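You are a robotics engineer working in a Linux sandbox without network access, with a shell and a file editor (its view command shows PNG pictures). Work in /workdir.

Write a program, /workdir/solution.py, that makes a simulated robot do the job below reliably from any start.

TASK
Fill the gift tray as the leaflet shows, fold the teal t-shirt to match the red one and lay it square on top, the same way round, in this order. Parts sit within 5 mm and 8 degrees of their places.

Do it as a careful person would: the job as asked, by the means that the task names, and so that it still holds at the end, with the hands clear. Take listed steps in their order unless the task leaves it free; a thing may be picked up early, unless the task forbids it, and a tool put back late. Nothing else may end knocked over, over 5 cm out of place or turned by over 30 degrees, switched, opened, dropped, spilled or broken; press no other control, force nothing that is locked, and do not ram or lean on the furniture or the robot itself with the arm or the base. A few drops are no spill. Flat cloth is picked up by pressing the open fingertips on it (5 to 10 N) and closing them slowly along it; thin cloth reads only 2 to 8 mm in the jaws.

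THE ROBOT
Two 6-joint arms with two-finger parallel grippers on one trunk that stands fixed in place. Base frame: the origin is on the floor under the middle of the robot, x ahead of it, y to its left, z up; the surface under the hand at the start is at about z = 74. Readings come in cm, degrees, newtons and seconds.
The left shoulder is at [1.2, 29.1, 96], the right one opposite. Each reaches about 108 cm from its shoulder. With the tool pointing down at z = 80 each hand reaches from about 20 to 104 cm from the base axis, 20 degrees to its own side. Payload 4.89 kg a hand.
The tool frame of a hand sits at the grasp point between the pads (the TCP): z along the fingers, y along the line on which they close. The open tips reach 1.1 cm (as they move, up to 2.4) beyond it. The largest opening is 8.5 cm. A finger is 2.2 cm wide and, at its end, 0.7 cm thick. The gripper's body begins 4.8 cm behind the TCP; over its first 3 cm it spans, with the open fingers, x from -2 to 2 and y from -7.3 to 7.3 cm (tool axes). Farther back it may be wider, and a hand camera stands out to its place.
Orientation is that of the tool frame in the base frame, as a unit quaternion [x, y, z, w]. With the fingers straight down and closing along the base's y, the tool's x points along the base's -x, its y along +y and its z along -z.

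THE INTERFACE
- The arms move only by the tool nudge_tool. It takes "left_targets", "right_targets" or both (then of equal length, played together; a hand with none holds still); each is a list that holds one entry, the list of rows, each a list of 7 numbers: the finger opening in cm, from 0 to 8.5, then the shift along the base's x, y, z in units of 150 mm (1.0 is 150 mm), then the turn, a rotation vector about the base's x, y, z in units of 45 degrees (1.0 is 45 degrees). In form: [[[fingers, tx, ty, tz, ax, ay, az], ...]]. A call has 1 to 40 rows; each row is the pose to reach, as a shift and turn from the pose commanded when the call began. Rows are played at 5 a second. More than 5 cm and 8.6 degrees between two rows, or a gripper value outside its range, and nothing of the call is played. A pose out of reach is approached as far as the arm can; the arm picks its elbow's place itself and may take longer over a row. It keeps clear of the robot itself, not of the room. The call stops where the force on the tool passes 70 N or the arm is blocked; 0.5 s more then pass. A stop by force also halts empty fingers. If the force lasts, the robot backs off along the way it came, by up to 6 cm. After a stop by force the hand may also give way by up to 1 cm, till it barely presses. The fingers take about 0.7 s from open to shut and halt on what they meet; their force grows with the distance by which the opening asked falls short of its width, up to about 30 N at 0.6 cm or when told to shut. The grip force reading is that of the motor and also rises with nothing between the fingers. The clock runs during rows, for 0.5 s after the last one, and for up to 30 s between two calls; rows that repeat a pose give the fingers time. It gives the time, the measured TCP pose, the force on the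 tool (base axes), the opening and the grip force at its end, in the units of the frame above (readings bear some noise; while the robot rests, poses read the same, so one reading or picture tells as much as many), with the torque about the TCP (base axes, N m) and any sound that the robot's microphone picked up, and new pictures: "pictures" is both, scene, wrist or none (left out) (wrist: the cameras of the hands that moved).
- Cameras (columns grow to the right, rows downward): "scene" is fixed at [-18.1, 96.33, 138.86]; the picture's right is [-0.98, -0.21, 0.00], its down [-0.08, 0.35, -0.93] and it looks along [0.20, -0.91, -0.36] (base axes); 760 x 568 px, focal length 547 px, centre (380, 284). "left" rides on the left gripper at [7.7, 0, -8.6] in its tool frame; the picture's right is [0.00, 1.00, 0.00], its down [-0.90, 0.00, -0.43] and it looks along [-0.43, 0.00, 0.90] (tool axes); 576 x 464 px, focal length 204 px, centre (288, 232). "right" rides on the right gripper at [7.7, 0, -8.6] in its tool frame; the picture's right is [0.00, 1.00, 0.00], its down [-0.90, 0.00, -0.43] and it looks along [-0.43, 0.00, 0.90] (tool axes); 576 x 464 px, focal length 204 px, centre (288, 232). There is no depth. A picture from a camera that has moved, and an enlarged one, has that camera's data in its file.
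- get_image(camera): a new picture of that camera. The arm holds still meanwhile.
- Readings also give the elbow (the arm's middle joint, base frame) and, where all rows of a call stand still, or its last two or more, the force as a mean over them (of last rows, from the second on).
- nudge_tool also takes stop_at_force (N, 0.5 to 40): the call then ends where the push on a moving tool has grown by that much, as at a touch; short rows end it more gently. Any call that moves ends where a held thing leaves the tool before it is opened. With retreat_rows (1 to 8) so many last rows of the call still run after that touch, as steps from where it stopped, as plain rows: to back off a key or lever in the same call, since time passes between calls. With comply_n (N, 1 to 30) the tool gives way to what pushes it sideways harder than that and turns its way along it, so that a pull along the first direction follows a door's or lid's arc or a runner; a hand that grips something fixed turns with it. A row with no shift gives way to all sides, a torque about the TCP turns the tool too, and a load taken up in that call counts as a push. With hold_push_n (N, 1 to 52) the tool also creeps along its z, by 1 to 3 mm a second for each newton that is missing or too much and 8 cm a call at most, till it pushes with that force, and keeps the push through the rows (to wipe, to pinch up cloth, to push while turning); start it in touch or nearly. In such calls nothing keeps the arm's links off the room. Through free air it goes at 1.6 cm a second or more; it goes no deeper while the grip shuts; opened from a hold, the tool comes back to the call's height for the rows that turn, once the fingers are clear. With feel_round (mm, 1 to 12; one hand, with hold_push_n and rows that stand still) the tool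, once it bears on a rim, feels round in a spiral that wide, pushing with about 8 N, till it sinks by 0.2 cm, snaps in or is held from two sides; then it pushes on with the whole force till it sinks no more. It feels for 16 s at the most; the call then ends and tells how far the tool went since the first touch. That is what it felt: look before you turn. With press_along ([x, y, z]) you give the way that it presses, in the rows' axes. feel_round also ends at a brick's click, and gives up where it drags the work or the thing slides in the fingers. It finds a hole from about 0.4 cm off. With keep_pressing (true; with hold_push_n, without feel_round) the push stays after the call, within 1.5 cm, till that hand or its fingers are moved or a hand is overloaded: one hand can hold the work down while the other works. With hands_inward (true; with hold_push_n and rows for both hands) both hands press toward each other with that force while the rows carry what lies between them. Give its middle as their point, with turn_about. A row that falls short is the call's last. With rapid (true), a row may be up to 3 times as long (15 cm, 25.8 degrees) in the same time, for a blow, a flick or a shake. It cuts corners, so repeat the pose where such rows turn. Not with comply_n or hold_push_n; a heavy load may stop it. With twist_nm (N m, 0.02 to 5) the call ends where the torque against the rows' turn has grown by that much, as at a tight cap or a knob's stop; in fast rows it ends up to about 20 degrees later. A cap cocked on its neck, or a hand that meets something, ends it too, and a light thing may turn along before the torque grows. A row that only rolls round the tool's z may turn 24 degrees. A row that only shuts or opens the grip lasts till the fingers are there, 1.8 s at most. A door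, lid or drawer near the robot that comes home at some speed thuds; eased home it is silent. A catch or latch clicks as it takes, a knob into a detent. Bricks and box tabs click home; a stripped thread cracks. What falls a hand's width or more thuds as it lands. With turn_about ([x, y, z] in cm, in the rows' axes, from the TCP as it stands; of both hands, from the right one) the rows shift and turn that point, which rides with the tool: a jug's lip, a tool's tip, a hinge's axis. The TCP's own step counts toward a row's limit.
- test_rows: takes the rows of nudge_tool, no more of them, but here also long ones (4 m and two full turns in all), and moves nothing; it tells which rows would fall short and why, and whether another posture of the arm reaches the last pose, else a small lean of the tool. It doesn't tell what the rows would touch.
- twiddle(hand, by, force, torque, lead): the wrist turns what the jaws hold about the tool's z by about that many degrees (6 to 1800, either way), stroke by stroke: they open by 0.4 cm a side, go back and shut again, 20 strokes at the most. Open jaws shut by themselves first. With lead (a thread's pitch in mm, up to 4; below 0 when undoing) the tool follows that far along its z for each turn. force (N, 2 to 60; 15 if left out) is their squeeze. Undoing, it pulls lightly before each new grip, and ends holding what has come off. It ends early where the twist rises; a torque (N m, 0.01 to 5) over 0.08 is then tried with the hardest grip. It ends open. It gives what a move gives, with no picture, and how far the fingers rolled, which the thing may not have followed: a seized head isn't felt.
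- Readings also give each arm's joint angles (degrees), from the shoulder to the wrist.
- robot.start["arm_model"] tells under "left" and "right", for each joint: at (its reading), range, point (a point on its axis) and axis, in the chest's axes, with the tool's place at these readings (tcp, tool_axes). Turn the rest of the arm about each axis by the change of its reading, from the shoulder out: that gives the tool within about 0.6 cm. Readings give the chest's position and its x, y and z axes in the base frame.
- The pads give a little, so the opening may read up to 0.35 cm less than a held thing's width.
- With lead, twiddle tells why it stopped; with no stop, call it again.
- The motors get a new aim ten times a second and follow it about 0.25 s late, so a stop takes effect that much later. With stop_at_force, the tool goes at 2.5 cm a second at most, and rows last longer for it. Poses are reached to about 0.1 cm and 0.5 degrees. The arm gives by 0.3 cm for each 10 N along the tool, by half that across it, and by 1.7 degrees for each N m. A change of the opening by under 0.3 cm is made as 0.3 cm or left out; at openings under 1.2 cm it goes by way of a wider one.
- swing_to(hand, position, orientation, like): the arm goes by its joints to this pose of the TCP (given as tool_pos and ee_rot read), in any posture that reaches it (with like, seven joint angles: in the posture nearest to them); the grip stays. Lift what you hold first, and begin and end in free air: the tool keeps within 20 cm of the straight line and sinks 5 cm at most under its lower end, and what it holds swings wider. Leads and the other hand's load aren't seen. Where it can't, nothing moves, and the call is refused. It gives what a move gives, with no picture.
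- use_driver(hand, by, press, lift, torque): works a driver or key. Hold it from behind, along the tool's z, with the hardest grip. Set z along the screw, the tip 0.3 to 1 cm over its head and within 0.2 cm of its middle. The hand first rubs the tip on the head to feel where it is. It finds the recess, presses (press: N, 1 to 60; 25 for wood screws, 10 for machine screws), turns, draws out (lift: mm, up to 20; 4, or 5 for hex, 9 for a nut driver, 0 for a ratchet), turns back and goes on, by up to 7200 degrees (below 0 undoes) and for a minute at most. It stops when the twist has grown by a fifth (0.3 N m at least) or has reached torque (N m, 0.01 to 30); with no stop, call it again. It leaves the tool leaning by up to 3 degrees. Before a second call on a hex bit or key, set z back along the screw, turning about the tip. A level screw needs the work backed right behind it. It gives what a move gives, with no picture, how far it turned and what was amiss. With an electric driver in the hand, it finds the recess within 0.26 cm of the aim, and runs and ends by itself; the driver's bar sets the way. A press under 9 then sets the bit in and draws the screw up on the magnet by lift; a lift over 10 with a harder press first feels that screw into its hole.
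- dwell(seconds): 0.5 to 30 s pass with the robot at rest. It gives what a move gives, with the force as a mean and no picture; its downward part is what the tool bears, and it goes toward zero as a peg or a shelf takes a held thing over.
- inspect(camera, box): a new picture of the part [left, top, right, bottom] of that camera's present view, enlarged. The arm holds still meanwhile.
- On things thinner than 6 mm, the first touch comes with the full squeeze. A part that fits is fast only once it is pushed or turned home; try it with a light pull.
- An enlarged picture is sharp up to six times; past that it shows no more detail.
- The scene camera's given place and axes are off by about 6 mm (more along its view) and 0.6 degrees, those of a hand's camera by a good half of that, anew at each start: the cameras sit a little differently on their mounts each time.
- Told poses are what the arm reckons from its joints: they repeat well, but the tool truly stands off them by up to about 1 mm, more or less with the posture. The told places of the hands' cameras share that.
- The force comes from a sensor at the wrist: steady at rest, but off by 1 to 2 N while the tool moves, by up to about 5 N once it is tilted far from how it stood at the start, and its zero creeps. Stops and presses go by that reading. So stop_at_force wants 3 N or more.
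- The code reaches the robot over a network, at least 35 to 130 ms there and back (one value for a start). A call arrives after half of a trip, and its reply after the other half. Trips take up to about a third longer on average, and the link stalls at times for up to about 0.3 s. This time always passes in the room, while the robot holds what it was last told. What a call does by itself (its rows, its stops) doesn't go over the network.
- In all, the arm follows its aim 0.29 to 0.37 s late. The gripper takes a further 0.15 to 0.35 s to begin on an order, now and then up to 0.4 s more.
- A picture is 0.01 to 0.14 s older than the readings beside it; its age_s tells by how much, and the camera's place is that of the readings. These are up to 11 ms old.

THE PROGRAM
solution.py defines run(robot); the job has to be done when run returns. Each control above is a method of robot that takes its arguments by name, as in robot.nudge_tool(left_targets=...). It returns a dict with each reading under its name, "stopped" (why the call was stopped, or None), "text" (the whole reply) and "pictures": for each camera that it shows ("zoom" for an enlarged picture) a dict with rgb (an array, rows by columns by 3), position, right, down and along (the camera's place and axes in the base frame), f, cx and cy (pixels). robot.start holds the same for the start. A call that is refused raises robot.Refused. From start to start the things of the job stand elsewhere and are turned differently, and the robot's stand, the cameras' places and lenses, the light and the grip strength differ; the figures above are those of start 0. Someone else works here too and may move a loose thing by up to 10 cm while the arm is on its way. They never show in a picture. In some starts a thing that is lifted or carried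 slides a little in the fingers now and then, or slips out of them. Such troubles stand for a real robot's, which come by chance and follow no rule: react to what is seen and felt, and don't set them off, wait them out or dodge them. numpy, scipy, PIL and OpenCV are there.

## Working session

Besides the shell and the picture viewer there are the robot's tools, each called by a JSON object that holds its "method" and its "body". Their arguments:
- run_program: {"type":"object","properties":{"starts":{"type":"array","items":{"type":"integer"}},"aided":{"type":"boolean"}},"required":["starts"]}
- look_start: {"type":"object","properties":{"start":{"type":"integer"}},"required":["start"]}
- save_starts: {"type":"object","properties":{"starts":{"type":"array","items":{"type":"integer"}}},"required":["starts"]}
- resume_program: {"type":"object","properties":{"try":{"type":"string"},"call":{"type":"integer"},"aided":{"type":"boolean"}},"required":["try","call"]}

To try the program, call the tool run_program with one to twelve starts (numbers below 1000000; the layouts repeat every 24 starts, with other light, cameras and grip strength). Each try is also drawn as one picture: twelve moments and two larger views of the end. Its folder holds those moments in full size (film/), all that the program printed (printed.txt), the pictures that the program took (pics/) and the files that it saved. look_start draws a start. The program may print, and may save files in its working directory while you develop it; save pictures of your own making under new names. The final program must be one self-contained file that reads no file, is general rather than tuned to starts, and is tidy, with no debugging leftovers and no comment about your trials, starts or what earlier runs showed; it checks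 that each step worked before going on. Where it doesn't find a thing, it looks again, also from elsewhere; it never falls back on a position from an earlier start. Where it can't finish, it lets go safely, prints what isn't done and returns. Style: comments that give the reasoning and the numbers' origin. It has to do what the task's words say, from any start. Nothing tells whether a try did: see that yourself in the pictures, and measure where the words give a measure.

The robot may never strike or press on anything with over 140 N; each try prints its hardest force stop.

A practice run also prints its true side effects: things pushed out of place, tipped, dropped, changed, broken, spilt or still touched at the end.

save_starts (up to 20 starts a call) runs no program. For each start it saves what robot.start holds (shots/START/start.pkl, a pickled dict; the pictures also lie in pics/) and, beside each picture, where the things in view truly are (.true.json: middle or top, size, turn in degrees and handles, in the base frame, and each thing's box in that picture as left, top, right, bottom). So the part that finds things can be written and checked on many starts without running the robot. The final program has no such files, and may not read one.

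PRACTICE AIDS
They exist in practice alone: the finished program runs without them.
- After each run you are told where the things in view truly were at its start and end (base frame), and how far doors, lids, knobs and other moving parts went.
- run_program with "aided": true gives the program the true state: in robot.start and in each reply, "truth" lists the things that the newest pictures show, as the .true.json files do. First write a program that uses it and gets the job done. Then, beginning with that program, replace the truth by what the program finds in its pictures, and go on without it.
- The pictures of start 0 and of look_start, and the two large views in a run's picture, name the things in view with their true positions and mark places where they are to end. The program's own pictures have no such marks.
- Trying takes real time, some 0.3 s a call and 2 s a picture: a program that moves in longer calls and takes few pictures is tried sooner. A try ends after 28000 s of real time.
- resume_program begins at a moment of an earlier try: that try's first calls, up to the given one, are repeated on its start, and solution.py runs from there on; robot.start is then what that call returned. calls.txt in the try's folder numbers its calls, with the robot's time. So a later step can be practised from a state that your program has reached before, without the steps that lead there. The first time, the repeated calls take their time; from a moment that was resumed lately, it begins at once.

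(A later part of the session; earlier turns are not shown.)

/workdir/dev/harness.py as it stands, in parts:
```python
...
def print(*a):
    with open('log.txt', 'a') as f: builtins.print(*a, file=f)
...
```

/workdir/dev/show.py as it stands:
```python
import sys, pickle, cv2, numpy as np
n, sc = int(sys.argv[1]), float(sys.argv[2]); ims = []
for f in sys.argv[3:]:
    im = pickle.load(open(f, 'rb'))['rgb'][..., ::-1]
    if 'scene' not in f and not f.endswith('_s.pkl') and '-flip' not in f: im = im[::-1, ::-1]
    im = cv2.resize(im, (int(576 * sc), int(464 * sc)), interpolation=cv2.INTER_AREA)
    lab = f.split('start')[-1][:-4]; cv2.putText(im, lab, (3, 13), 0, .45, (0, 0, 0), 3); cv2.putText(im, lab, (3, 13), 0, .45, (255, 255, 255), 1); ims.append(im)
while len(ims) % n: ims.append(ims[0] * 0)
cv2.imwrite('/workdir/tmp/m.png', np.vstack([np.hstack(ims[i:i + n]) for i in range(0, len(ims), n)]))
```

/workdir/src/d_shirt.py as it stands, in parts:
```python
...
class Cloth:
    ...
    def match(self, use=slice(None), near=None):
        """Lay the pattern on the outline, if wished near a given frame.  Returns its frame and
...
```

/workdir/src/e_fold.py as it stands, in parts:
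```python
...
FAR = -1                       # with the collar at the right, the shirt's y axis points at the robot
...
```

{"method": "run_program", "body": {"starts": [24,25,26,27,28,29,30,31,32,33,34,35], "aided": true}}

```text
start 24: the program ran to its end; ended at 624 s after 361 calls; force stops 0; side effects: none; picture: runs/022_start24/film.png
truly, at the start (base frame, cm): gift bracelet middle [82.8, -37.7, 74.9], turned 4.0 degrees; coiled leather strap middle [73.5, -28.7, 75.1], turned -12.0 degrees; gift bracelet middle [65.6, -22.1, 74.9], turned 4.0 degrees; coin purse middle [66.8, -12.7, 74.9], turned 78.0 degrees; coin purse middle [66.8, 1.7, 74.9], turned -89.0 degrees; teal t-shirt middle [90.9, -16.9, 77.0], its own corners (two of the hem, then the upper outer ends) [[87.3, -17.3, 74.1], [85.7, -11.6, 74.2], [85.5, -15.8, 76.3], [94.0, -15.5, 74.1]], the middle of its top edge [91.3, -9.7, 74.3], 21% lying open; card gift tray middle [83.5, -58.0, 76.2], turned -90.0 degrees; folded red t-shirt middle [88.9, -57.9, 75.4], turned -90.0 degrees
truly, at the end (base frame, cm): gift bracelet middle [72.0, -48.8, 78.5], turned 3.0 degrees; coiled leather strap middle [72.1, -57.4, 78.7], turned -91.0 degrees; gift bracelet middle [72.1, -66.1, 78.5], turned 5.0 degrees; coin purse middle [66.7, -52.9, 78.5], turned -90.0 degrees; coin purse middle [66.7, -62.2, 78.5], turned -90.0 degrees; teal t-shirt middle [72.7, 2.0, 74.7], its own corners (two of the hem, then the upper outer ends) [[89.4, -4.5, 74.5], [68.4, -22.5, 74.2], [85.9, -2.2, 74.8], [74.5, 24.4, 75.3]], the middle of its top edge [71.4, 16.2, 75.5], 52% lying open; card gift tray middle [83.3, -57.7, 76.2], turned -90.0 degrees; folded red t-shirt middle [88.7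, -57.6, 75.4], turned -91.0 degrees

start 25: the program ran to its end; ended at 584 s after 328 calls; force stops 0; side effects: none; picture: runs/022_start25/film.png
truly, at the start (base frame, cm): gift bracelet middle [90.6, -32.5, 74.9], turned 25.0 degrees; coiled leather strap middle [81.7, -31.5, 75.1], turned 172.0 degrees; gift bracelet middle [72.8, -23.9, 74.9], turned -114.0 degrees; coin purse middle [73.2, -34.5, 74.9], turned -83.0 degrees; coin purse middle [78.4, -7.9, 74.9], turned 19.0 degrees; teal t-shirt middle [99.2, -12.5, 77.0], its own corners (two of the hem, then the upper outer ends) [[95.6, -11.9, 74.1], [95.6, -6.1, 74.2], [94.3, -10.0, 76.3], [102.6, -12.0, 74.1]], the middle of its top edge [101.5, -5.7, 74.3], 21% lying open
truly, at the end (base frame, cm): gift bracelet middle [77.3, -44.3, 78.5], turned 15.0 degrees; coiled leather strap middle [77.3, -53.0, 78.7], turned -89.0 degrees; gift bracelet middle [77.3, -61.7, 78.5], turned -114.0 degrees; coin purse middle [71.9, -48.4, 78.5], turned -90.0 degrees; coin purse middle [72.0, -57.6, 78.5], turned -90.0 degrees; teal t-shirt middle [77.4, 3.6, 74.6], its own corners (two of the hem, then the upper outer ends) [[89.5, 25.8, 74.2], [69.5, 25.6, 74.7], [70.7, -10.0, 75.1], [96.2, -4.3, 74.1]], the middle of its top edge [74.4, -15.9, 74.3], 73% lying open; card gift tray middle [88.5, -53.0, 76.2], turned -90.0 degrees; folded red t-shirt middle [94.0, -52.9, 75.4], turned -90.0 degrees

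start 26: the program ran to its end; ended at 562 s after 318 calls; force stops 1, the hardest at 79 N; side effects: none; picture: runs/022_start26/film.png
truly, at the start (base frame, cm): gift bracelet middle [74.1, -38.7, 74.9], turned -117.0 degrees; coiled leather strap middle [83.9, -35.2, 75.1], turned -152.0 degrees; gift bracelet middle [75.9, -18.5, 74.9], turned -95.0 degrees; coin purse middle [69.1, -9.2, 74.9], turned 160.0 degrees; coin purse middle [78.3, -10.3, 74.9], turned 98.0 degrees; teal t-shirt middle [96.0, -22.2, 77.0], its own corners (two of the hem, then the upper outer ends) [[92.4, -21.9, 74.1], [92.0, -16.0, 74.2], [91.0, -20.1, 76.3], [99.4, -21.4, 74.1]], the middle of its top edge [97.9, -15.3, 74.3], 21% lying open; card gift tray middle [88.5, -58.0, 76.2], turned -90.0 degrees
truly, at the end (base frame, cm): gift bracelet middle [77.4, -49.4, 78.5], turned -117.0 degrees; coiled leather strap middle [77.4, -58.0, 78.7], turned -89.0 degrees; gift bracelet middle [77.4, -66.6, 78.5], turned -115.0 degrees; coin purse middle [71.9, -53.3, 78.5], turned -90.0 degrees; coin purse middle [71.9, -62.6, 78.5], turned -90.0 degrees; teal t-shirt middle [75.9, -5.7, 74.7], its own corners (two of the hem, then the upper outer ends) [[84.4, -2.3, 75.6], [68.9, 18.1, 74.2], [93.7, 5.0, 75.3], [65.9, -30.3, 75.1]], the middle of its top edge [87.3, -18.3, 74.7], 61% lying open; card gift tray middle [88.5, -58.0, 76.2], turned -90.0 degrees

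start 27: the program ran to its end; ended at 593 s after 328 calls; force stops 1, the hardest at 113 N; side effects: none; picture: runs/022_start27/film.png
truly, at the start (base frame, cm): gift bracelet middle [94.2, -33.3, 74.9], turned 57.0 degrees; coiled leather strap middle [78.3, -33.9, 75.1], turned -122.0 degrees; gift bracelet middle [79.1, -20.8, 74.9], turned -15.0 degrees; coin purse middle [83.7, -7.5, 74.9], turned 80.0 degrees; coin purse middle [68.2, -20.7, 74.9], turned 111.0 degrees; teal t-shirt middle [97.4, -18.7, 77.0], its own corners (two of the hem, then the upper outer ends) [[94.2, -16.7, 74.1], [96.5, -11.3, 74.2], [93.8, -14.5, 76.3], [100.7, -19.5, 74.1]], the middle of its top edge [102.1, -13.3, 74.3], 21% lying open; card gift tray middle [88.5, -53.0, 76.2], turned -90.0 degrees; folded red t-shirt middle [93.9, -52.9, 75.4], turned -90.0 degrees
truly, at the end (base frame, cm): gift bracelet middle [77.2, -44.4, 78.5], turned 46.0 degrees; coiled leather strap middle [77.4, -52.9, 78.7], turned -90.0 degrees; gift bracelet middle [77.2, -61.6, 78.5], turned -25.0 degrees; coin purse middle [71.9, -48.3, 78.5], turned -90.0 degrees; coin purse middle [71.9, -57.5, 78.5], turned -90.0 degrees; teal t-shirt middle [76.2, 0.9, 75.1], its own corners (two of the hem, then the upper outer ends) [[79.9, -19.0, 74.2], [82.3, -15.2, 74.4], [75.9, 6.5, 74.1], [89.3, 3.0, 74.6]], the middle of its top edge [70.4, 17.4, 74.2], 47% lying open; card gift tray middle [88.5, -53.0, 76.2], turned -90.0 degrees; folded red t-shirt middle [93.9, -52.9, 75.4], turned -90.0 degrees

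start 28: the program ran to its end; ended at 601 s after 346 calls; force stops 0; side effects: none; picture: runs/022_start28/film.png
truly, at the start (base frame, cm): gift bracelet middle [68.5, -37.9, 74.9], turned -41.0 degrees; coiled leather strap middle [85.2, -37.1, 75.1], turned 3.0 degrees; gift bracelet middle [70.7, -18.3, 74.9], turned 51.0 degrees; coin purse middle [72.8, -28.2, 74.9], turned -158.0 degrees; coin purse middle [73.7, -2.8, 74.9], turned -17.0 degrees; teal t-shirt middle [92.9, -22.1, 77.0], its own corners (two of the hem, then the upper outer ends) [[89.3, -21.5, 74.1], [89.3, -15.7, 74.2], [88.0, -19.7, 76.3], [96.3, -21.6, 74.1]], the middle of its top edge [95.2, -15.3, 74.3], 21% lying open; card gift tray middle [83.5, -58.0, 76.2], turned -90.0 degrees
truly, at the end (base frame, cm): gift bracelet middle [72.4, -49.0, 78.5], turned -42.0 degrees; coiled leather strap middle [72.3, -57.6, 78.7], turned -91.0 degrees; gift bracelet middle [72.1, -66.3, 78.5], turned 50.0 degrees; coin purse middle [66.9, -53.0, 78.5], turned -91.0 degrees; coin purse middle [66.8, -62.2, 78.5], turned -90.0 degrees; teal t-shirt middle [73.5, 16.5, 76.4], its own corners (two of the hem, then the upper outer ends) [[67.3, 11.1, 74.2], [73.7, 0.4, 74.2], [79.2, 8.1, 74.6], [74.6, 25.7, 75.0]], the middle of its top edge [78.0, 20.4, 76.0], 26% lying open; card gift tray middle [83.4, -57.8, 76.2], turned -91.0 degrees; folded red t-shirt middle [88.8, -57.9, 75.4], turned -91.0 degrees

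start 29: the program ran to its end; ended at 225 s after 154 calls; force stops 0; side effects: none; picture: runs/022_start29/film.png
truly, at the start (base frame, cm): gift bracelet middle [77.7, -19.6, 74.9], turned -133.0 degrees; coiled leather strap middle [74.3, -30.7, 75.1], turned -94.0 degrees; gift bracelet middle [69.3, -11.1, 74.9], turned -177.0 degrees; coin purse middle [82.0, -8.3, 74.9], turned 85.0 degrees; coin purse middle [83.7, 6.0, 74.9], turned -141.0 degrees; teal t-shirt middle [100.8, -17.3, 77.0], its own corners (two of the hem, then the upper outer ends) [[97.3, -16.3, 74.1], [98.0, -10.4, 74.2], [96.3, -14.2, 76.3], [104.2, -17.1, 74.1]], the middle of its top edge [103.9, -10.8, 74.3], 21% lying open; card gift tray middle [88.5, -53.0, 76.2], turned -90.0 degrees
truly, at the end (base frame, cm): gift bracelet middle [77.4, -44.3, 78.5], turned -153.0 degrees; coiled leather strap middle [77.3, -52.9, 78.7], turned -90.0 degrees; gift bracelet middle [77.3, -61.5, 78.5], turned 164.0 degrees; coin purse middle [82.0, -8.3, 74.9], turned 85.0 degrees; coin purse middle [83.7, 6.0, 74.9], turned -141.0 degrees; teal t-shirt middle [100.8, -17.3, 77.0], its own corners (two of the hem, then the upper outer ends) [[97.3, -16.3, 74.1], [98.0, -10.4, 74.2], [96.3, -14.2, 76.3], [104.2, -17.1, 74.1]], the middle of its top edge [103.9, -10.8, 74.3], 21% lying open; card gift tray middle [88.5, -53.0, 76.2], turned -90.0 degrees; folded red t-shirt middle [94.0, -52.9, 75.4], turned -90.0 degrees

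start 30: the program ran to its end; ended at 724 s after 406 calls; force stops 0; side effects: none; picture: runs/022_start30/film.png
truly, at the start (base frame, cm): gift bracelet middle [72.8, -30.0, 74.9], turned -19.0 degrees; coiled leather strap middle [83.8, -32.7, 75.1], turned 80.0 degrees; gift bracelet middle [76.8, -8.4, 74.9], turned 91.0 degrees; coin purse middle [71.2, -21.3, 74.9], turned 78.0 degrees; coin purse middle [78.9, 6.4, 74.9], turned 154.0 degrees; teal t-shirt middle [94.6, -11.1, 77.0], its own corners (two of the hem, then the upper outer ends) [[91.6, -8.9, 74.1], [94.3, -3.7, 74.2], [91.4, -6.7, 76.3], [97.8, -12.2, 74.1]], the middle of its top edge [99.7, -6.1, 74.3], 21% lying open; card gift tray middle [88.5, -53.0, 76.2], turned -90.0 degrees
truly, at the end (base frame, cm): gift bracelet middle [77.1, -43.9, 78.5], turned -29.0 degrees; coiled leather strap middle [77.1, -52.4, 78.7], turned -90.0 degrees; gift bracelet middle [77.1, -61.1, 78.5], turned 71.0 degrees; coin purse middle [71.7, -47.9, 78.5], turned -90.0 degrees; coin purse middle [71.7, -57.2, 78.5], turned -90.0 degrees; teal t-shirt middle [78.2, 19.3, 76.6], its own corners (two of the hem, then the upper outer ends) [[71.6, 12.8, 74.2], [75.4, 8.0, 74.5], [82.2, 26.0, 76.6], [82.3, 17.0, 74.1]], the middle of its top edge [84.4, 21.4, 75.0], 21% lying open; card gift tray middle [88.3, -52.7, 76.2], turned -90.0 degrees; folded red t-shirt middle [93.8, -52.7, 75.4], turned -91.0 degrees

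start 31: the program ran to its end; ended at 685 s after 393 calls; force stops 0; side effects: none; picture: runs/022_start31/film.png
truly, at the start (base frame, cm): gift bracelet middle [92.1, -37.5, 74.9], turned 128.0 degrees; coiled leather strap middle [80.5, -38.9, 75.1], turned -102.0 degrees; gift bracelet middle [77.7, -1.4, 74.9], turned 54.0 degrees; coin purse middle [69.5, -20.4, 74.9], turned -95.0 degrees; coin purse middle [78.0, -28.0, 74.9], turned -67.0 degrees; teal t-shirt middle [97.8, -23.4, 77.0], its own corners (two of the hem, then the upper outer ends) [[94.3, -22.5, 74.1], [94.7, -16.6, 74.2], [93.2, -20.5, 76.3], [101.2, -23.1, 74.1]], the middle of its top edge [100.7, -16.8, 74.3], 21% lying open; card gift tray middle [88.5, -58.0, 76.2], turned -90.0 degrees
truly, at the end (base frame, cm): gift bracelet middle [77.3, -49.2, 78.5], turned 128.0 degrees; coiled leather strap middle [77.2, -57.7, 78.7], turned -91.0 degrees; gift bracelet middle [77.0, -66.4, 78.5], turned 33.0 degrees; coin purse middle [71.8, -53.0, 78.5], turned -91.0 degrees; coin purse middle [71.7, -62.3, 78.5], turned -91.0 degrees; teal t-shirt middle [92.8, -58.3, 77.7], its own corners (two of the hem, then the upper outer ends) [[100.6, -55.0, 76.8], [99.3, -61.1, 77.4], [96.1, -53.6, 78.0], [96.2, -55.9, 79.0]], the middle of its top edge [105.3, -60.0, 76.5], 29% lying open; card gift tray middle [88.4, -57.9, 76.2], turned -91.0 degrees

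start 32: the program ran to its end; ended at 548 s after 314 calls; force stops 0; side effects: none; picture: runs/022_start32/film.png
truly, at the start (base frame, cm): gift bracelet middle [73.6, -34.6, 74.9], turned -70.0 degrees; coiled leather strap middle [85.0, -30.1, 75.1], turned 106.0 degrees; gift bracelet middle [71.4, -22.3, 74.9], turned -95.0 degrees; coin purse middle [81.2, -21.4, 74.9], turned -76.0 degrees; coin purse middle [75.8, -6.6, 74.9], turned 45.0 degrees; teal t-shirt middle [97.8, -14.4, 77.0], its own corners (two of the hem, then the upper outer ends) [[94.1, -14.3, 74.1], [93.3, -8.5, 74.2], [92.6, -12.6, 76.3], [101.0, -13.4, 74.1]], the middle of its top edge [99.2, -7.4, 74.3], 21% lying open; card gift tray middle [88.5, -53.0, 76.2], turned -90.0 degrees
truly, at the end (base frame, cm): gift bracelet middle [77.5, -44.5, 78.5], turned -131.0 degrees; coiled leather strap middle [77.3, -53.0, 78.7], turned -89.0 degrees; gift bracelet middle [77.4, -61.6, 78.5], turned -105.0 degrees; coin purse middle [72.0, -48.4, 78.5], turned -90.0 degrees; coin purse middle [71.9, -57.5, 78.5], turned -90.0 degrees; teal t-shirt middle [76.4, -3.5, 74.6], its own corners (two of the hem, then the upper outer ends) [[82.8, -0.7, 74.2], [69.2, 19.3, 74.7], [95.5, 9.1, 75.0], [67.9, -28.9, 74.4]], the middle of its top edge [87.8, -15.2, 74.3], 66% lying open; card gift tray middle [88.5, -53.0, 76.2], turned -90.0 degrees; folded red t-shirt middle [94.0, -52.9, 75.4], turned -90.0 degrees

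start 33: the program ran to its end; ended at 640 s after 350 calls; force stops 0; side effects: none; picture: runs/022_start33/film.png
truly, at the start (base frame, cm): gift bracelet middle [70.7, -19.4, 74.9], turned -133.0 degrees; coiled leather strap middle [65.7, -33.0, 75.1], turned -120.0 degrees; gift bracelet middle [75.2, -3.7, 74.9], turned -166.0 degrees; coin purse middle [74.2, -38.8, 74.9], turned -38.0 degrees; coin purse middle [90.3, -38.9, 74.9], turned -128.0 degrees; teal t-shirt middle [90.4, -22.4, 77.0], its own corners (two of the hem, then the upper outer ends) [[86.8, -21.4, 74.1], [87.5, -15.6, 74.2], [85.8, -19.4, 76.3], [93.8, -22.2, 74.1]], the middle of its top edge [93.4, -15.8, 74.3], 21% lying open
truly, at the end (base frame, cm): gift bracelet middle [72.4, -49.3, 78.5], turned -153.0 degrees; coiled leather strap middle [72.3, -58.1, 78.7], turned -90.0 degrees; gift bracelet middle [72.4, -66.5, 78.5], turned -176.0 degrees; coin purse middle [66.9, -53.3, 78.5], turned -90.0 degrees; coin purse middle [66.9, -62.5, 78.5], turned -89.0 degrees; teal t-shirt middle [73.4, 7.4, 74.5], its own corners (two of the hem, then the upper outer ends) [[65.9, -17.3, 74.2], [78.6, 3.8, 74.2], [65.3, 32.1, 75.3], [92.5, -5.6, 74.8]], the middle of its top edge [85.4, 19.5, 74.2], 70% lying open; card gift tray middle [83.5, -58.0, 76.2], turned -90.0 degrees; folded red t-shirt middle [89.0, -57.9, 75.4], turned -90.0 degrees

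start 34: the program ran to its end; ended at 676 s after 376 calls; force stops 0; side effects: none; picture: runs/022_start34/film.png
truly, at the start (base frame, cm): gift bracelet middle [80.0, -28.3, 74.9], turned 35.0 degrees; coiled leather strap middle [90.3, -33.1, 75.1], turned 169.0 degrees; gift bracelet middle [82.0, -0.7, 74.9], turned -105.0 degrees; coin purse middle [71.9, -17.1, 74.9], turned 114.0 degrees; coin purse middle [71.0, -9.1, 74.9], turned 24.0 degrees; teal t-shirt middle [96.1, -15.6, 77.0], its own corners (two of the hem, then the upper outer ends) [[92.4, -14.9, 74.1], [92.6, -9.0, 74.2], [91.2, -13.0, 76.3], [99.4, -15.1, 74.1]], the middle of its top edge [98.5, -8.8, 74.3], 21% lying open; card gift tray middle [88.5, -53.0, 76.2], turned -90.0 degrees
truly, at the end (base frame, cm): gift bracelet middle [77.2, -43.7, 78.5], turned 23.0 degrees; coiled leather strap middle [77.0, -52.4, 78.7], turned -90.0 degrees; gift bracelet middle [76.7, -61.0, 78.5], turned -134.0 degrees; coin purse middle [71.6, -47.7, 78.5], turned -90.0 degrees; coin purse middle [71.5, -56.9, 78.5], turned -91.0 degrees; teal t-shirt middle [78.0, 16.7, 76.3], its own corners (two of the hem, then the upper outer ends) [[76.1, 10.9, 74.4], [69.6, 2.7, 74.4], [82.4, 11.1, 75.1], [83.3, 25.0, 74.7]], the middle of its top edge [88.6, 25.0, 74.3], 26% lying open; card gift tray middle [88.2, -52.6, 76.2], turned -91.0 degrees; folded red t-shirt middle [93.6, -52.7, 75.4], turned -91.0 degrees

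start 35: the program ran to its end; ended at 41 s after 33 calls; force stops 0; side effects: none; picture: runs/022_start35/film.png
truly, at the start (base frame, cm): gift bracelet middle [69.6, -39.3, 74.9], turned -120.0 degrees; coiled leather strap middle [84.1, -38.3, 75.1], turned 81.0 degrees; gift bracelet middle [69.7, -21.1, 74.9], turned 31.0 degrees; coin purse middle [72.2, -30.8, 74.9], turned -33.0 degrees; coin purse middle [72.4, -12.5, 74.9], turned -104.0 degrees; teal t-shirt middle [93.8, -19.5, 77.0], its own corners (two of the hem, then the upper outer ends) [[90.1, -19.2, 74.1], [89.6, -13.3, 74.2], [88.7, -17.4, 76.3], [97.1, -18.7, 74.1]], the middle of its top edge [95.5, -12.5, 74.3], 21% lying open; card gift tray middle [83.5, -58.0, 76.2], turned -90.0 degrees
truly, at the end (base frame, cm): gift bracelet middle [69.6, -39.3, 74.9], turned -120.0 degrees; coiled leather strap middle [84.1, -38.3, 75.1], turned 81.0 degrees; gift bracelet middle [69.7, -21.1, 74.9], turned 31.0 degrees; coin purse middle [72.2, -30.8, 74.9], turned -33.0 degrees; coin purse middle [72.4, -12.5, 74.9], turned -104.0 degrees; teal t-shirt middle [93.8, -19.5, 77.0], its own corners (two of the hem, then the upper outer ends) [[90.1, -19.2, 74.1], [89.6, -13.3, 74.2], [88.7, -17.4, 76.3], [97.1, -18.7, 74.1]], the middle of its top edge [95.5, -12.5, 74.3], 21% lying open; card gift tray middle [83.5, -58.0, 76.2], turned -90.0 degrees; folded red t-shirt middle [89.0, -57.9, 75.4], turned -90.0 degrees
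```

```bash
cd /workdir; for s in $(seq 24 35); do echo "=== $s"; grep -E "^(FIRST|plain gap|gap|print|near_fold|box|in tray|the |a move|Not |Trace|real|END|far \[)" runs/022_start$s/log.txt | python3 -c "
import sys,re
o=[]
for l in sys.stdin:
    l=l.strip()
    if l.startswith('FIRST'): o.append('\n  S'+l.split()[1][0])
    elif l.startswith('plain gap'): o.append('%.0f'%float(l.split()[-1]))
    elif l.startswith('gap'): o.append('\n  L '+' '.join(l.split()[1:4:2])+' '+' '.join(re.findall(r\"'(?:hold|tilt|clear|slack)': '?([-\w.]+)\",l)))
    elif l.startswith('print'): o.append('UP' if int(l.split()[1])>100 else 'dn')
    elif l.startswith('near_fold'): o.append(l[l.index('hem'):].replace('corner','c').replace('collar','n'))
    elif l.startswith('far'): o.append('\n  FAR')
    elif l.startswith('box'): o.append(l[l.index(']')+1:])
    else: o.append('|'+l[:70])
print(' '.join(o)[1:])"; done
```

```text
=== 24
  Sr 45 47 49 
  Sr 52 
  L 36.4 31.4 mid 7 6 3 dn hem 0.97 c 1.0 n 0.92 [ 0.73 -1.2 ] half 9.5 skew 0.4 0.4 0.1875 
  FAR  [42.58 20.09] 0.925  [23.24 20.26] 0.923  [23.29 20.39] 0.914  [24.54 21.4 ] 0.93 |the fold is not neat 
  Sr 45 46 41 |Not done: dev time limit |END |real 4176.906499385834
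=== 25
  Sr 36 36 39 
  Sr 43 49 
  Sr 48 47 50 
  L 34.3 29.9 tip 6.5 4 3 dn hem 0.9 c 0.73 n 0.0 [ 0.  -0.3] half 1.3 skew 8.7 8.5 0.0 
  L 35.4 31.4 mid 2 6 3 UP hem 0.7 c 0.99 n 0.91 [ 0.13 -1.56] half 9.2 skew 3.8 0.7 55.4375 
  L 34.9 32.1 mid 2 6 1.5 dn hem 1.0 c 1.0 n 0.94 [ 0.72 -2.46] half 9.1 skew 4.3 0.4 0.0 
  L 35.0 32.9 mid 2 6 1.5 UP hem 0.89 c 0.69 n 0.92 [ 0.07 -1.3 ] half 8.4 skew 3.3 0.6 48.375 |Not done: dev time limit |END |real 4275.850028753281
=== 26
  Sr 36 36 36 
  Sl |a move was cut short 
  Sr 49 
  Sr 46 43 46 
  Sl 47 46 50 |Not done: dev time limit |END |real 4432.031861305237
=== 27
  Sr 37 40 42 
  Sr 44 45 43 
  Sr 47 46 44 
  Sl |a move was cut short 
  Sr 39 45 46 |Not done: dev time limit |END |real 4494.485586643219
=== 28
  Sr 36 35 36 
  Sr 41 42 51 
  Sr 51 
  L 33.7 27.8 mid 7 1 3 dn hem 0.98 c 1.0 n 0.95 [ 1.79 -0.61] half 7.6 skew 3.1 1.1 0.0 
  FAR  [43.48 18.93] 0.893  [22.71 18.81] 0.907  [22.8  18.67] 0.908  [24.95 20.52] 0.869 |the fold is not neat |Not done: dev time limit |END |real 4095.044957637787
=== 29
Not done: the red purse is not in its pocket |END |real 308.5336606502533
=== 30
  Sr 36 38 39 
  Sr 46 44 43 
  Sr 50 
  L 35.7 31.4 tip 6.5 1 3 dn hem 0.9 c 0.93 n 0.84 [ 0.8  -1.56] half 7.3 skew 3.7 0.6 0.4375 
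  L 37.3 33.2 mid 7 6 3 UP hem 0.91 c 0.74 n 1.0 [-0.04 -0.62] half 7.3 skew 5.9 0.5 34.125 
  L 36.3 33.7 mid 7 1 3 dn hem 0.94 c 0.75 n 0.66 [ 1.11 -1.39] half 9.9 skew 3.2 0.5 0.125 
  L 36.0 33.7 mid 7 1 1.5 UP hem 0.94 c 0.77 n 0.97 [ 0.11 -1.26] half 9.3 skew 2.9 0.2 32.6875 
  L 35.7 32.8 mid 7 6 1.5 dn hem 0.97 c 0.86 n 0.99 [ 0.36 -1.62] half 9.6 skew 2.1 0.7 0.0 
  FAR  [43.77 19.81] 0.938  [23.16 20.07] 0.935  [23.13 20.15] 0.936  [23.3  21.24] 0.956 |the fold is not neat |Not done: dev time limit |END |real 4773.572465419769
=== 31
  Sr 36 36 45 
  Sr 46 40 47 
  Sr 46 48 48 
  Sr 52 
  L 34.0 30.9 mid 7 1 1.5 dn hem 0.93 c 1.0 n 0.85 [ 1.47 -1.07] half 8.6 skew 1.3 0.5 0.0 
  FAR  [43.6  18.23] 0.918  [23.25 18.39] 0.904  [23.2  18.54] 0.899  [24.42 19.97] 0.926 |in tray [ 0.03 -0.82] -0.0 off [0.79 1.35] print 58.75 |END |real 4664.011827945709
=== 32
  Sr |the way to the cloth was blocked 
  Sr 41 42 39 
  Sr 48 51 
  L 34.4 30.4 tip 6.5 1 3 dn hem 0.24 c 0.0 n 0.35 [ 1.12 -0.09] half 6.5 skew 1.3 1.6 0.0 
  Sr 51 
  Sr 46 45 48 |Not done: dev time limit |END |real 4068.8004043102264
=== 33
  Sr 35 39 44 
  Sl 48 48 46 
  Sr 51 
  L 27.9 23.3 tip 6.5 1 3 UP hem 0.0 c 0.0 n 1.0 [ 0.32 -1.37] half 46.1 skew -111.7 51.6 10.8125 
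  Sr 47 51 |the cloth is not in the fingers 
  Sr 48 50 |Not done: dev time limit |END |real 4649.200886487961
=== 34
  Sr 36 38 39 
  Sr 46 45 49 
  Sr 53 
  L 35.3 31.9 mid 2 6 3 dn hem 1.0 c 1.0 n 0.79 [ 1.67 -0.96] half 8.9 skew 1.6 1.4 0.0 
  L 37.2 33.2 mid 2 1 3 UP hem 0.94 c 0.8 n 0.97 [-0.31 -0.68] half 8.8 skew 4.3 0.2 53.3125 
  L 35.1 32.8 mid 2 1 3 dn hem 1.0 c 1.0 n 0.88 [ 0.46 -0.92] half 9.9 skew 2.6 0.7 0.0 
  FAR  [43.99 20.6 ] 0.917  [23.37 20.27] 0.909  [23.47 20.19] 0.907  [24.14 21.3 ] 0.92 |the fold is not neat |Not done: dev time limit |END |real 4397.647164821625
=== 35
Not done: the tray was not found |END |real 55.07439827919006
```

```bash
cd /workdir; cat > dev/sum.py <<'EOF'
import sys,re
for s in sys.argv[2:]:
    o=[]
    for l in open(f'/workdir/runs/{sys.argv[1]}_start{s}/log.txt'):
        l=l.strip()
        if not re.match(r'(FIRST|plain gap|gap|print|near_fold|box|in tray|the |a move|Not |Trace|real|far \[|CURT)',l): continue
        if l.startswith('FIRST'): o.append('\n  S'+l.split()[1][0])
        elif l.startswith('CURT'): o.append('\n  C')
        elif l.startswith('plain gap'): o.append('%.0f'%float(l.split()[-1]))
        elif l.startswith('gap'): o.append('\n  L '+' '.join(l.split()[1:4:2])+' '+' '.join(re.findall(r"'(?:tilt|clear|slack)': '?([-\w.]+)",l)))
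        elif l.startswith('print'): o.append('UP' if int(l.split()[1])>100 else 'dn')
        elif l.startswith('near_fold'): o.append(re.sub(r' +',' ',l[l.index('hem'):].replace('corner','c').replace('collar','n')))
        elif l.startswith('far'): o.append('\n  FAR')
        elif l.startswith('box'): o.append(l[l.index(']')+1:].strip())
        elif l.startswith('real'): o.append('real %.0f'%float(l.split()[1]))
        else: o.append('|'+l[:70])
    print('==',s,' '.join(o))
EOF
for s in 26 27 32; do echo "== $s"; grep -B5 -A4 -E "^(a move was|the way to)" runs/022_start$s/log.txt | cut -c1-260; done; echo; cut -c1-200 runs/022_start35/log.txt | head -40
```

```text
== 26
#184 test every row is in reach
FIRST left [ 80.69 -19.54]
#185 t288.5 r1673 pinch<shake_out<g<lay_out | l [83.0, -18.6, 76.6] F[-1.6, -0.2, 6.3] o4.53 g1.6 
#186 t290.2 r1691 pinch<shake_out<g<lay_out | l [81.0, -18.2, 76.8] F[1.5, -1.3, 5.0] o0.28 g42.5 
#187 t293.0 r1725 lowest_corner<shake_out<g | l [77.4, -14.9, 107.7] F[0.9, -0.5, -1.3] o0.28 g42.7 | r [77.7, -20.9, 112.7] F[-0.3, -1.5, -0.8] o8.53 g0.0 stopped in row 11 (right hand): the force on the tool passed its limit at 79 N (the readin
a move was cut short
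#188 t294.3 r1734 let_go<recover<lay_out<fold | r [77.6, -20.4, 113.4] F[-0.6, -0.5, -0.3] o4.53 g0.1 
#189 t296.6 r1748 withdraw<let_go<recover<lay_out | r [65.9, -35.6, 106.1] F[0.1, -0.3, 0.3] o8.53 g0.0 
#190 t303.3 r1803 put_down<let_go<recover<lay_out | l [79.8, 22.0, 79.3] F[-0.9, -0.8, -1.2] o0.25 g42.7 
#191 t305.8 r1821 release<put_down<let_go<recover | l [79.7, 26.5, 87.3] F[-0.9, -0.1, -1.7] o3.04 g0.1 
== 27
#258 test every row is in reach
FIRST left [ 89.56 -16.62]
#259 t450.9 r3057 pinch<shake_out<g<lay_out | l [90.6, -14.8, 76.6] F[-0.5, 1.9, 6.1] o4.55 g1.4 
#260 t452.6 r3084 pinch<shake_out<g<lay_out | l [89.2, -15.2, 76.8] F[1.5, 2.3, 3.8] o0.29 g21.0 
#261 t454.9 r3124 lowest_corner<shake_out<g | l [83.8, -13.3, 102.3] F[-0.6, 1.0, -5.6] o0.29 g20.5 | r [78.8, -18.4, 114.3] F[3.9, 0.5, -3.5] o8.53 g0.2 stopped in row 9 (left hand): the force on the tool passed its limit at 113 N (the reading
a move was cut short
#262 t456.2 r3139 let_go<recover<lay_out<fold | r [78.6, -18.0, 115.3] F[0.1, 0.9, -0.6] o4.52 g0.1 
#263 t458.6 r3156 withdraw<let_go<recover<lay_out | r [65.8, -35.7, 106.5] F[-0.5, 1.0, 0.4] o8.53 g0.1 
#264 t465.3 r3241 put_down<let_go<recover<lay_out | l [79.6, 21.7, 79.4] F[0.5, 0.1, -0.6] o0.29 g21.0 
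#265 t468.0 r3264 release<put_down<let_go<recover | l [79.6, 26.2, 87.3] F[0.0, 0.1, -1.1] o2.99 g0.1 
== 32
#132 t172.0 r400 lowest_corner<shake_out<g | r [80.0, 6.8, 137.2] F[0.5, 0.3, -2.0] o0.34 g35.4 
#133 t177.4 r471 lowest_corner<shake_out<g | l [86.8, 14.0, 104.0] F[0.3, 0.6, 0.0] o8.51 g0.2 | r [80.6, -30.1, 96.1] F[0.6, 0.8, -1.0] o0.34 g34.3 
#134 pic 064_lowest_corner_l
#135 test every row is in reach
#136 t182.3 r549 pinch<lowest_corner<shake_out<g | l [79.4, -8.8, 76.7] F[-0.3, 1.6, 3.4] o4.48 g0.5 stopped in row 11 (left hand): the held thing left the tool; the commanded pose is now the
the way to the cloth was blocked
#137 t183.5 r572 let_go<recover<lay_out<fold | l [79.4, -8.7, 77.0] F[0.3, 0.5, 0.3] o4.48 g0.0 
#138 t186.8 r622 withdraw<let_go<recover<lay_out | l [66.0, 36.0, 105.9] F[0.1, 0.3, -0.2] o8.47 g0.1 
#139 t193.4 r719 put_down<let_go<recover<lay_out | r [79.3, 21.6, 79.4] F[0.7, 0.8, 0.2] o0.34 g34.2 
#140 t196.1 r758 release<put_down<let_go<recover | r [79.1, 25.9, 87.2] F[1.2, -0.2, -1.6] o2.96 g0.1 

#1 t2.5 r3 fill<fill<run<run | l [66.0, 36.1, 106.0] F[0.0, -0.1, -0.6] o8.51 g0.1 
#2 t5.4 r6 find_tray<calibrate<fill | r [80.0, -47.9, 107.9] F[-0.5, 0.0, -0.3] o8.51 g0.1 
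#3 pic 001_find_tray_r
#4 t7.8 r9 insert_view<refit_tray | r [93.8, -35.1, 98.0] F[-0.6, -0.4, 0.3] o8.51 g0.1 
#5 pic 002_insert_view_r
#6 pic 003_insert_view_rz
     fit_insert -> (array([ 93.43, -22.54, 133.84]), array([0., 0., 0., 0., 0., 0.]), np.float64(0.08064516129032258))
#7 t11.2 r14 insert_view<refit_tray | r [85.9, -5.1, 98.0] F[-0.8, -0.2, -0.4] o8.51 g0.1 
#8 pic 004_insert_view_r
#9 pic 005_insert_view_rz
     fit_insert -> (array([ 87.44, -16.19, -56.5 ]), array([0., 0., 0., 0., 0., 0.]), np.float64(0.08064516129032258))
#10 t15.7 r19 find_tray<calibrate<fill | r [82.0, -62.0, 112.0] F[0.1, 0.4, -0.3] o8.51 g0.1 
#11 pic 006_find_tray_r
#12 t17.9 r23 insert_view<refit_tray | r [77.1, -57.9, 98.0] F[0.4, -0.1, 0.1] o8.51 g0.0 
#13 pic 007_insert_view_r
#14 pic 008_insert_view_rz
     fit_insert -> (array([ 83.58, -57.97,  -0.18]), array([0., 0., 0., 0., 0., 0.]), np.float64(0.3387096774193548))
#15 t20.5 r27 insert_view<refit_tray | r [93.1, -54.7, 98.0] F[-0.1, -0.1, -0.2] o8.51 g0.1 
#16 pic 009_insert_view_r
#17 pic 010_insert_view_rz
     fit_insert -> (array([  95.19,  -57.94, -179.41]), array([0., 0., 0., 0., 0., 0.]), np.float64(0.1935483870967742))
#18 t23.3 r31 insert_view<refit_tray | r [93.7, -35.1, 98.0] F[-0.6, -0.4, 0.2] o8.51 g0.0 
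#19 pic 011_insert_view_r
#20 pic 012_insert_view_rz
     fit_insert -> (array([ 95.5 , -20.47, 134.16]), array([0., 0., 0., 0., 0., 0.]), np.float64(0.08064516129032258))
#21 t26.4 r36 insert_view<refit_tray | r [86.0, -5.3, 98.0] F[-0.2, -0.3, 0.2] o8.51 g0.0 
#22 pic 013_insert_view_r
#23 pic 014_insert_view_rz
     fit_insert -> (array([ 86.37, -16.61, -58.63]), array([0., 0., 0., 0., 0., 0.]), np.float64(0.04838709677419355))
#24 t29.6 r40 find_tray<calibrate<fill | r [80.0, -28.0, 115.9] F[0.1, 0.2, 0.0] o8.51 g0.1 
#25 pic 015_find_tray_r
#26 t32.2 r44 insert_view<refit_tray | r [93.7, -35.4, 98.0] F[-0.3, 0.0, -0.2] o8.51 g0.1 
#27 pic 016_insert_view_r
#28 pic 017_insert_view_rz
     fit_insert -> (array([ 92.39, -22.37, 126.52]), array([0., 0., 0., 0., 0., 0.]), np.float64(0.04838709677419355))
#29 t35.5 r49 insert_view<refit_tray | r [85.6, -4.4, 98.0] F[0.1, 0.2, -0.2] o8.51 g0.0 
#30 pic 018_insert_view_r
#31 pic 019_insert_view_rz
     fit_insert -> (array([ 88.89, -14.35, -71.81]), array([0., 0., 0., 0., 0., 0.]), np.float64(0.016129032258064516))
Not done: the tray was not found
```

```bash
cd /workdir; grep -v test runs/022_start29/log.txt | tail -60 | cut -c1-210; grep spot_parts runs/022_start29/log.txt | head -3 | cut -c1-300
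```

```text
#110 t156.2 r207 hand_over<fit | l [83.6, 6.0, 80.2] F[-0.5, 0.6, 0.3] o7.2 g0.0 
#111 pic 055_hand_over_l
#112 t159.8 r212 hand_over<fit<fill | l [66.0, 36.0, 106.0] F[0.3, 0.3, -0.8] o8.52 g0.0 
#113 t162.2 r214 survey<fit<fill | r [82.0, -22.0, 108.0] F[-0.2, -1.0, 0.3] o8.52 g0.1 
#114 pic 056_survey_r
#115 pic 057_survey_rz
     spot_parts -> {'yellow bracelet': array([ 77., -44.]), 'red purse': array([83.74,  5.82]), 'leather strap': array([ 77.54, -51.6 ]), 'green purse': array([81.89, -8.42])}
     spot_parts -> {'yellow bracelet': array([ 76.93, -44.  ]), 'purple bracelet': array([ 76.7 , -61.17]), 'leather strap': array([ 76.93, -52.78]), 'red purse': array([83.76,  5.84]), 'green purse': array([81
#116 t165.2 r219 hand_over<fit<fill | r [66.0, -36.0, 106.1] F[0.4, -0.7, 0.0] o8.52 g0.1 
#117 t168.4 r224 measure<hand_over<fit | l [87.0, 7.7, 87.0] F[-0.4, 0.6, -0.2] o8.52 g0.0 
#118 pic 058_measure_l
#119 pic 059_measure_lz
     fit_part red purse -> [ 83.47   6.07 128.74]
#120 t171.8 r229 hand_over<fit | l [83.5, 6.1, 80.1] F[0.2, 0.4, -0.1] o7.2 g0.1 
#121 pic 060_hand_over_l
#122 t175.4 r233 hand_over<fit<fill | l [65.9, 36.0, 106.0] F[0.1, -0.1, -0.4] o8.52 g0.1 
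#123 t177.8 r237 survey<fit<fill | r [82.0, -22.0, 108.0] F[0.3, -0.6, 0.3] o8.52 g0.0 
#124 pic 061_survey_r
#125 pic 062_survey_rz
     spot_parts -> {'yellow bracelet': array([ 77.  , -43.92]), 'red purse': array([83.72,  5.83]), 'leather strap': array([ 77.48, -51.63]), 'green purse': array([81.88, -8.42])}
     spot_parts -> {'yellow bracelet': array([ 77., -44.]), 'purple bracelet': array([ 76.78, -61.18]), 'leather strap': array([ 77. , -52.7]), 'red purse': array([83.73,  5.83]), 'green purse': array([81.93, -
#126 t180.8 r241 hand_over<fit<fill | r [66.0, -36.0, 106.0] F[1.0, 0.1, -0.2] o8.52 g0.0 
#127 t184.1 r244 measure<hand_over<fit | l [87.0, 7.7, 87.0] F[0.4, 0.2, -0.1] o8.52 g0.0 
#128 pic 063_measure_l
#129 pic 064_measure_lz
     fit_part red purse -> [ 83.51   6.03 128.69]
#130 t187.4 r250 hand_over<fit | l [83.6, 6.0, 80.1] F[0.3, 0.1, 0.1] o7.2 g0.0 
#131 pic 065_hand_over_l
#132 t190.9 r256 hand_over<fit<fill | l [65.9, 36.0, 106.0] F[0.6, -0.1, -0.3] o8.52 g0.0 
#133 t193.3 r258 survey<fit<fill | r [82.0, -22.0, 108.0] F[-0.6, -1.2, 0.0] o8.52 g0.1 
#134 pic 066_survey_r
#135 pic 067_survey_rz
     spot_parts -> {'yellow bracelet': array([ 77.  , -43.92]), 'red purse': array([83.77,  5.8 ]), 'leather strap': array([ 77.58, -51.63]), 'green purse': array([81.92, -8.45])}
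     spot_parts -> {'yellow bracelet': array([ 76.92, -44.  ]), 'purple bracelet': array([ 76.78, -61.18]), 'leather strap': array([ 76.93, -52.7 ]), 'red purse': array([83.7 ,  5.83]), 'green purse': array([81
#136 t196.3 r264 hand_over<fit<fill | r [66.0, -36.0, 106.0] F[0.3, -0.1, 0.4] o8.52 g0.0 
#137 t199.5 r268 measure<hand_over<fit | l [87.0, 7.7, 87.0] F[0.3, 0.9, -0.5] o8.52 g0.0 
#138 pic 068_measure_l
#139 pic 069_measure_lz
     fit_part red purse -> [ 83.48   6.07 128.76]
#140 t202.8 r275 hand_over<fit | l [83.5, 6.0, 80.1] F[-0.3, 0.1, -0.1] o7.2 g0.1 
#141 pic 070_hand_over_l
#142 t206.4 r280 hand_over<fit<fill | l [66.0, 36.0, 106.0] F[0.3, 0.1, -0.3] o8.52 g0.1 
#143 t208.8 r283 survey<fit<fill | r [82.0, -22.0, 108.0] F[-0.5, -0.2, 0.2] o8.52 g0.2 
#144 pic 071_survey_r
#145 pic 072_survey_rz
     spot_parts -> {'yellow bracelet': array([ 77.07, -44.  ]), 'red purse': array([83.73,  5.84]), 'leather strap': array([ 77.54, -51.63]), 'green purse': array([81.91, -8.44])}
     spot_parts -> {'yellow bracelet': array([ 76.93, -44.  ]), 'purple bracelet': array([ 76.78, -61.18]), 'leather strap': array([ 77. , -52.7]), 'red purse': array([83.75,  5.84]), 'green purse': array([81.9
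#146 t211.7 r288 hand_over<fit<fill | r [66.0, -36.1, 106.1] F[0.2, -0.3, 0.7] o8.52 g0.1 
#147 t214.9 r292 measure<hand_over<fit | l [87.0, 7.7, 87.0] F[0.3, 0.9, -1.1] o8.52 g0.0 
#148 pic 073_measure_l
#149 pic 074_measure_lz
     fit_part red purse -> [ 83.49   6.09 128.71]
#150 t218.3 r298 hand_over<fit | l [83.6, 6.1, 80.1] F[-0.1, 0.7, -0.4] o7.2 g0.1 
#151 pic 075_hand_over_l
#152 t221.8 r304 hand_over<fit<fill | l [66.0, 36.0, 106.0] F[0.2, 0.3, -0.5] o8.48 g0.0 
Not done: the red purse is not in its pocket
#153 t223.4 r306 run<run<run | l [66.0, 36.0, 106.0] F[0.1, 0.3, -0.6] o8.48 g0.3 
#154 t225.0 r309 run<run<run | r [66.0, -36.0, 106.1] F[0.2, -0.2, 0.2] o8.52 g0.1 
END
real 308.5336606502533
     spot_parts -> {'yellow bracelet': array([ 77.6 , -19.62]), 'purple bracelet': array([ 69.12, -10.93]), 'red purse': array([83.75,  5.86]), 'leather strap': array([ 74.07, -31.02]), 'green purse': array([81.92, -8.44])}
     spot_parts -> {'purple bracelet': array([ 69.15, -11.02]), 'red purse': array([83.72,  5.85]), 'leather strap': array([ 74.06, -31.11]), 'green purse': array([81.88, -8.45])}
     spot_parts -> {'yellow bracelet': array([ 77., -44.]), 'red purse': array([83.71,  5.83]), 'leather strap': array([ 77.47, -51.62]), 'green purse': array([81.9 , -8.44])}
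```

```bash
cd /workdir; python3 dev/show.py 3 0.9 runs/022_start35/001_* runs/022_start35/007_* runs/022_start35/008_* runs/022_start29/074_* runs/022_start29/075_* runs/022_start29/072_*
```

```text
(no output)
```

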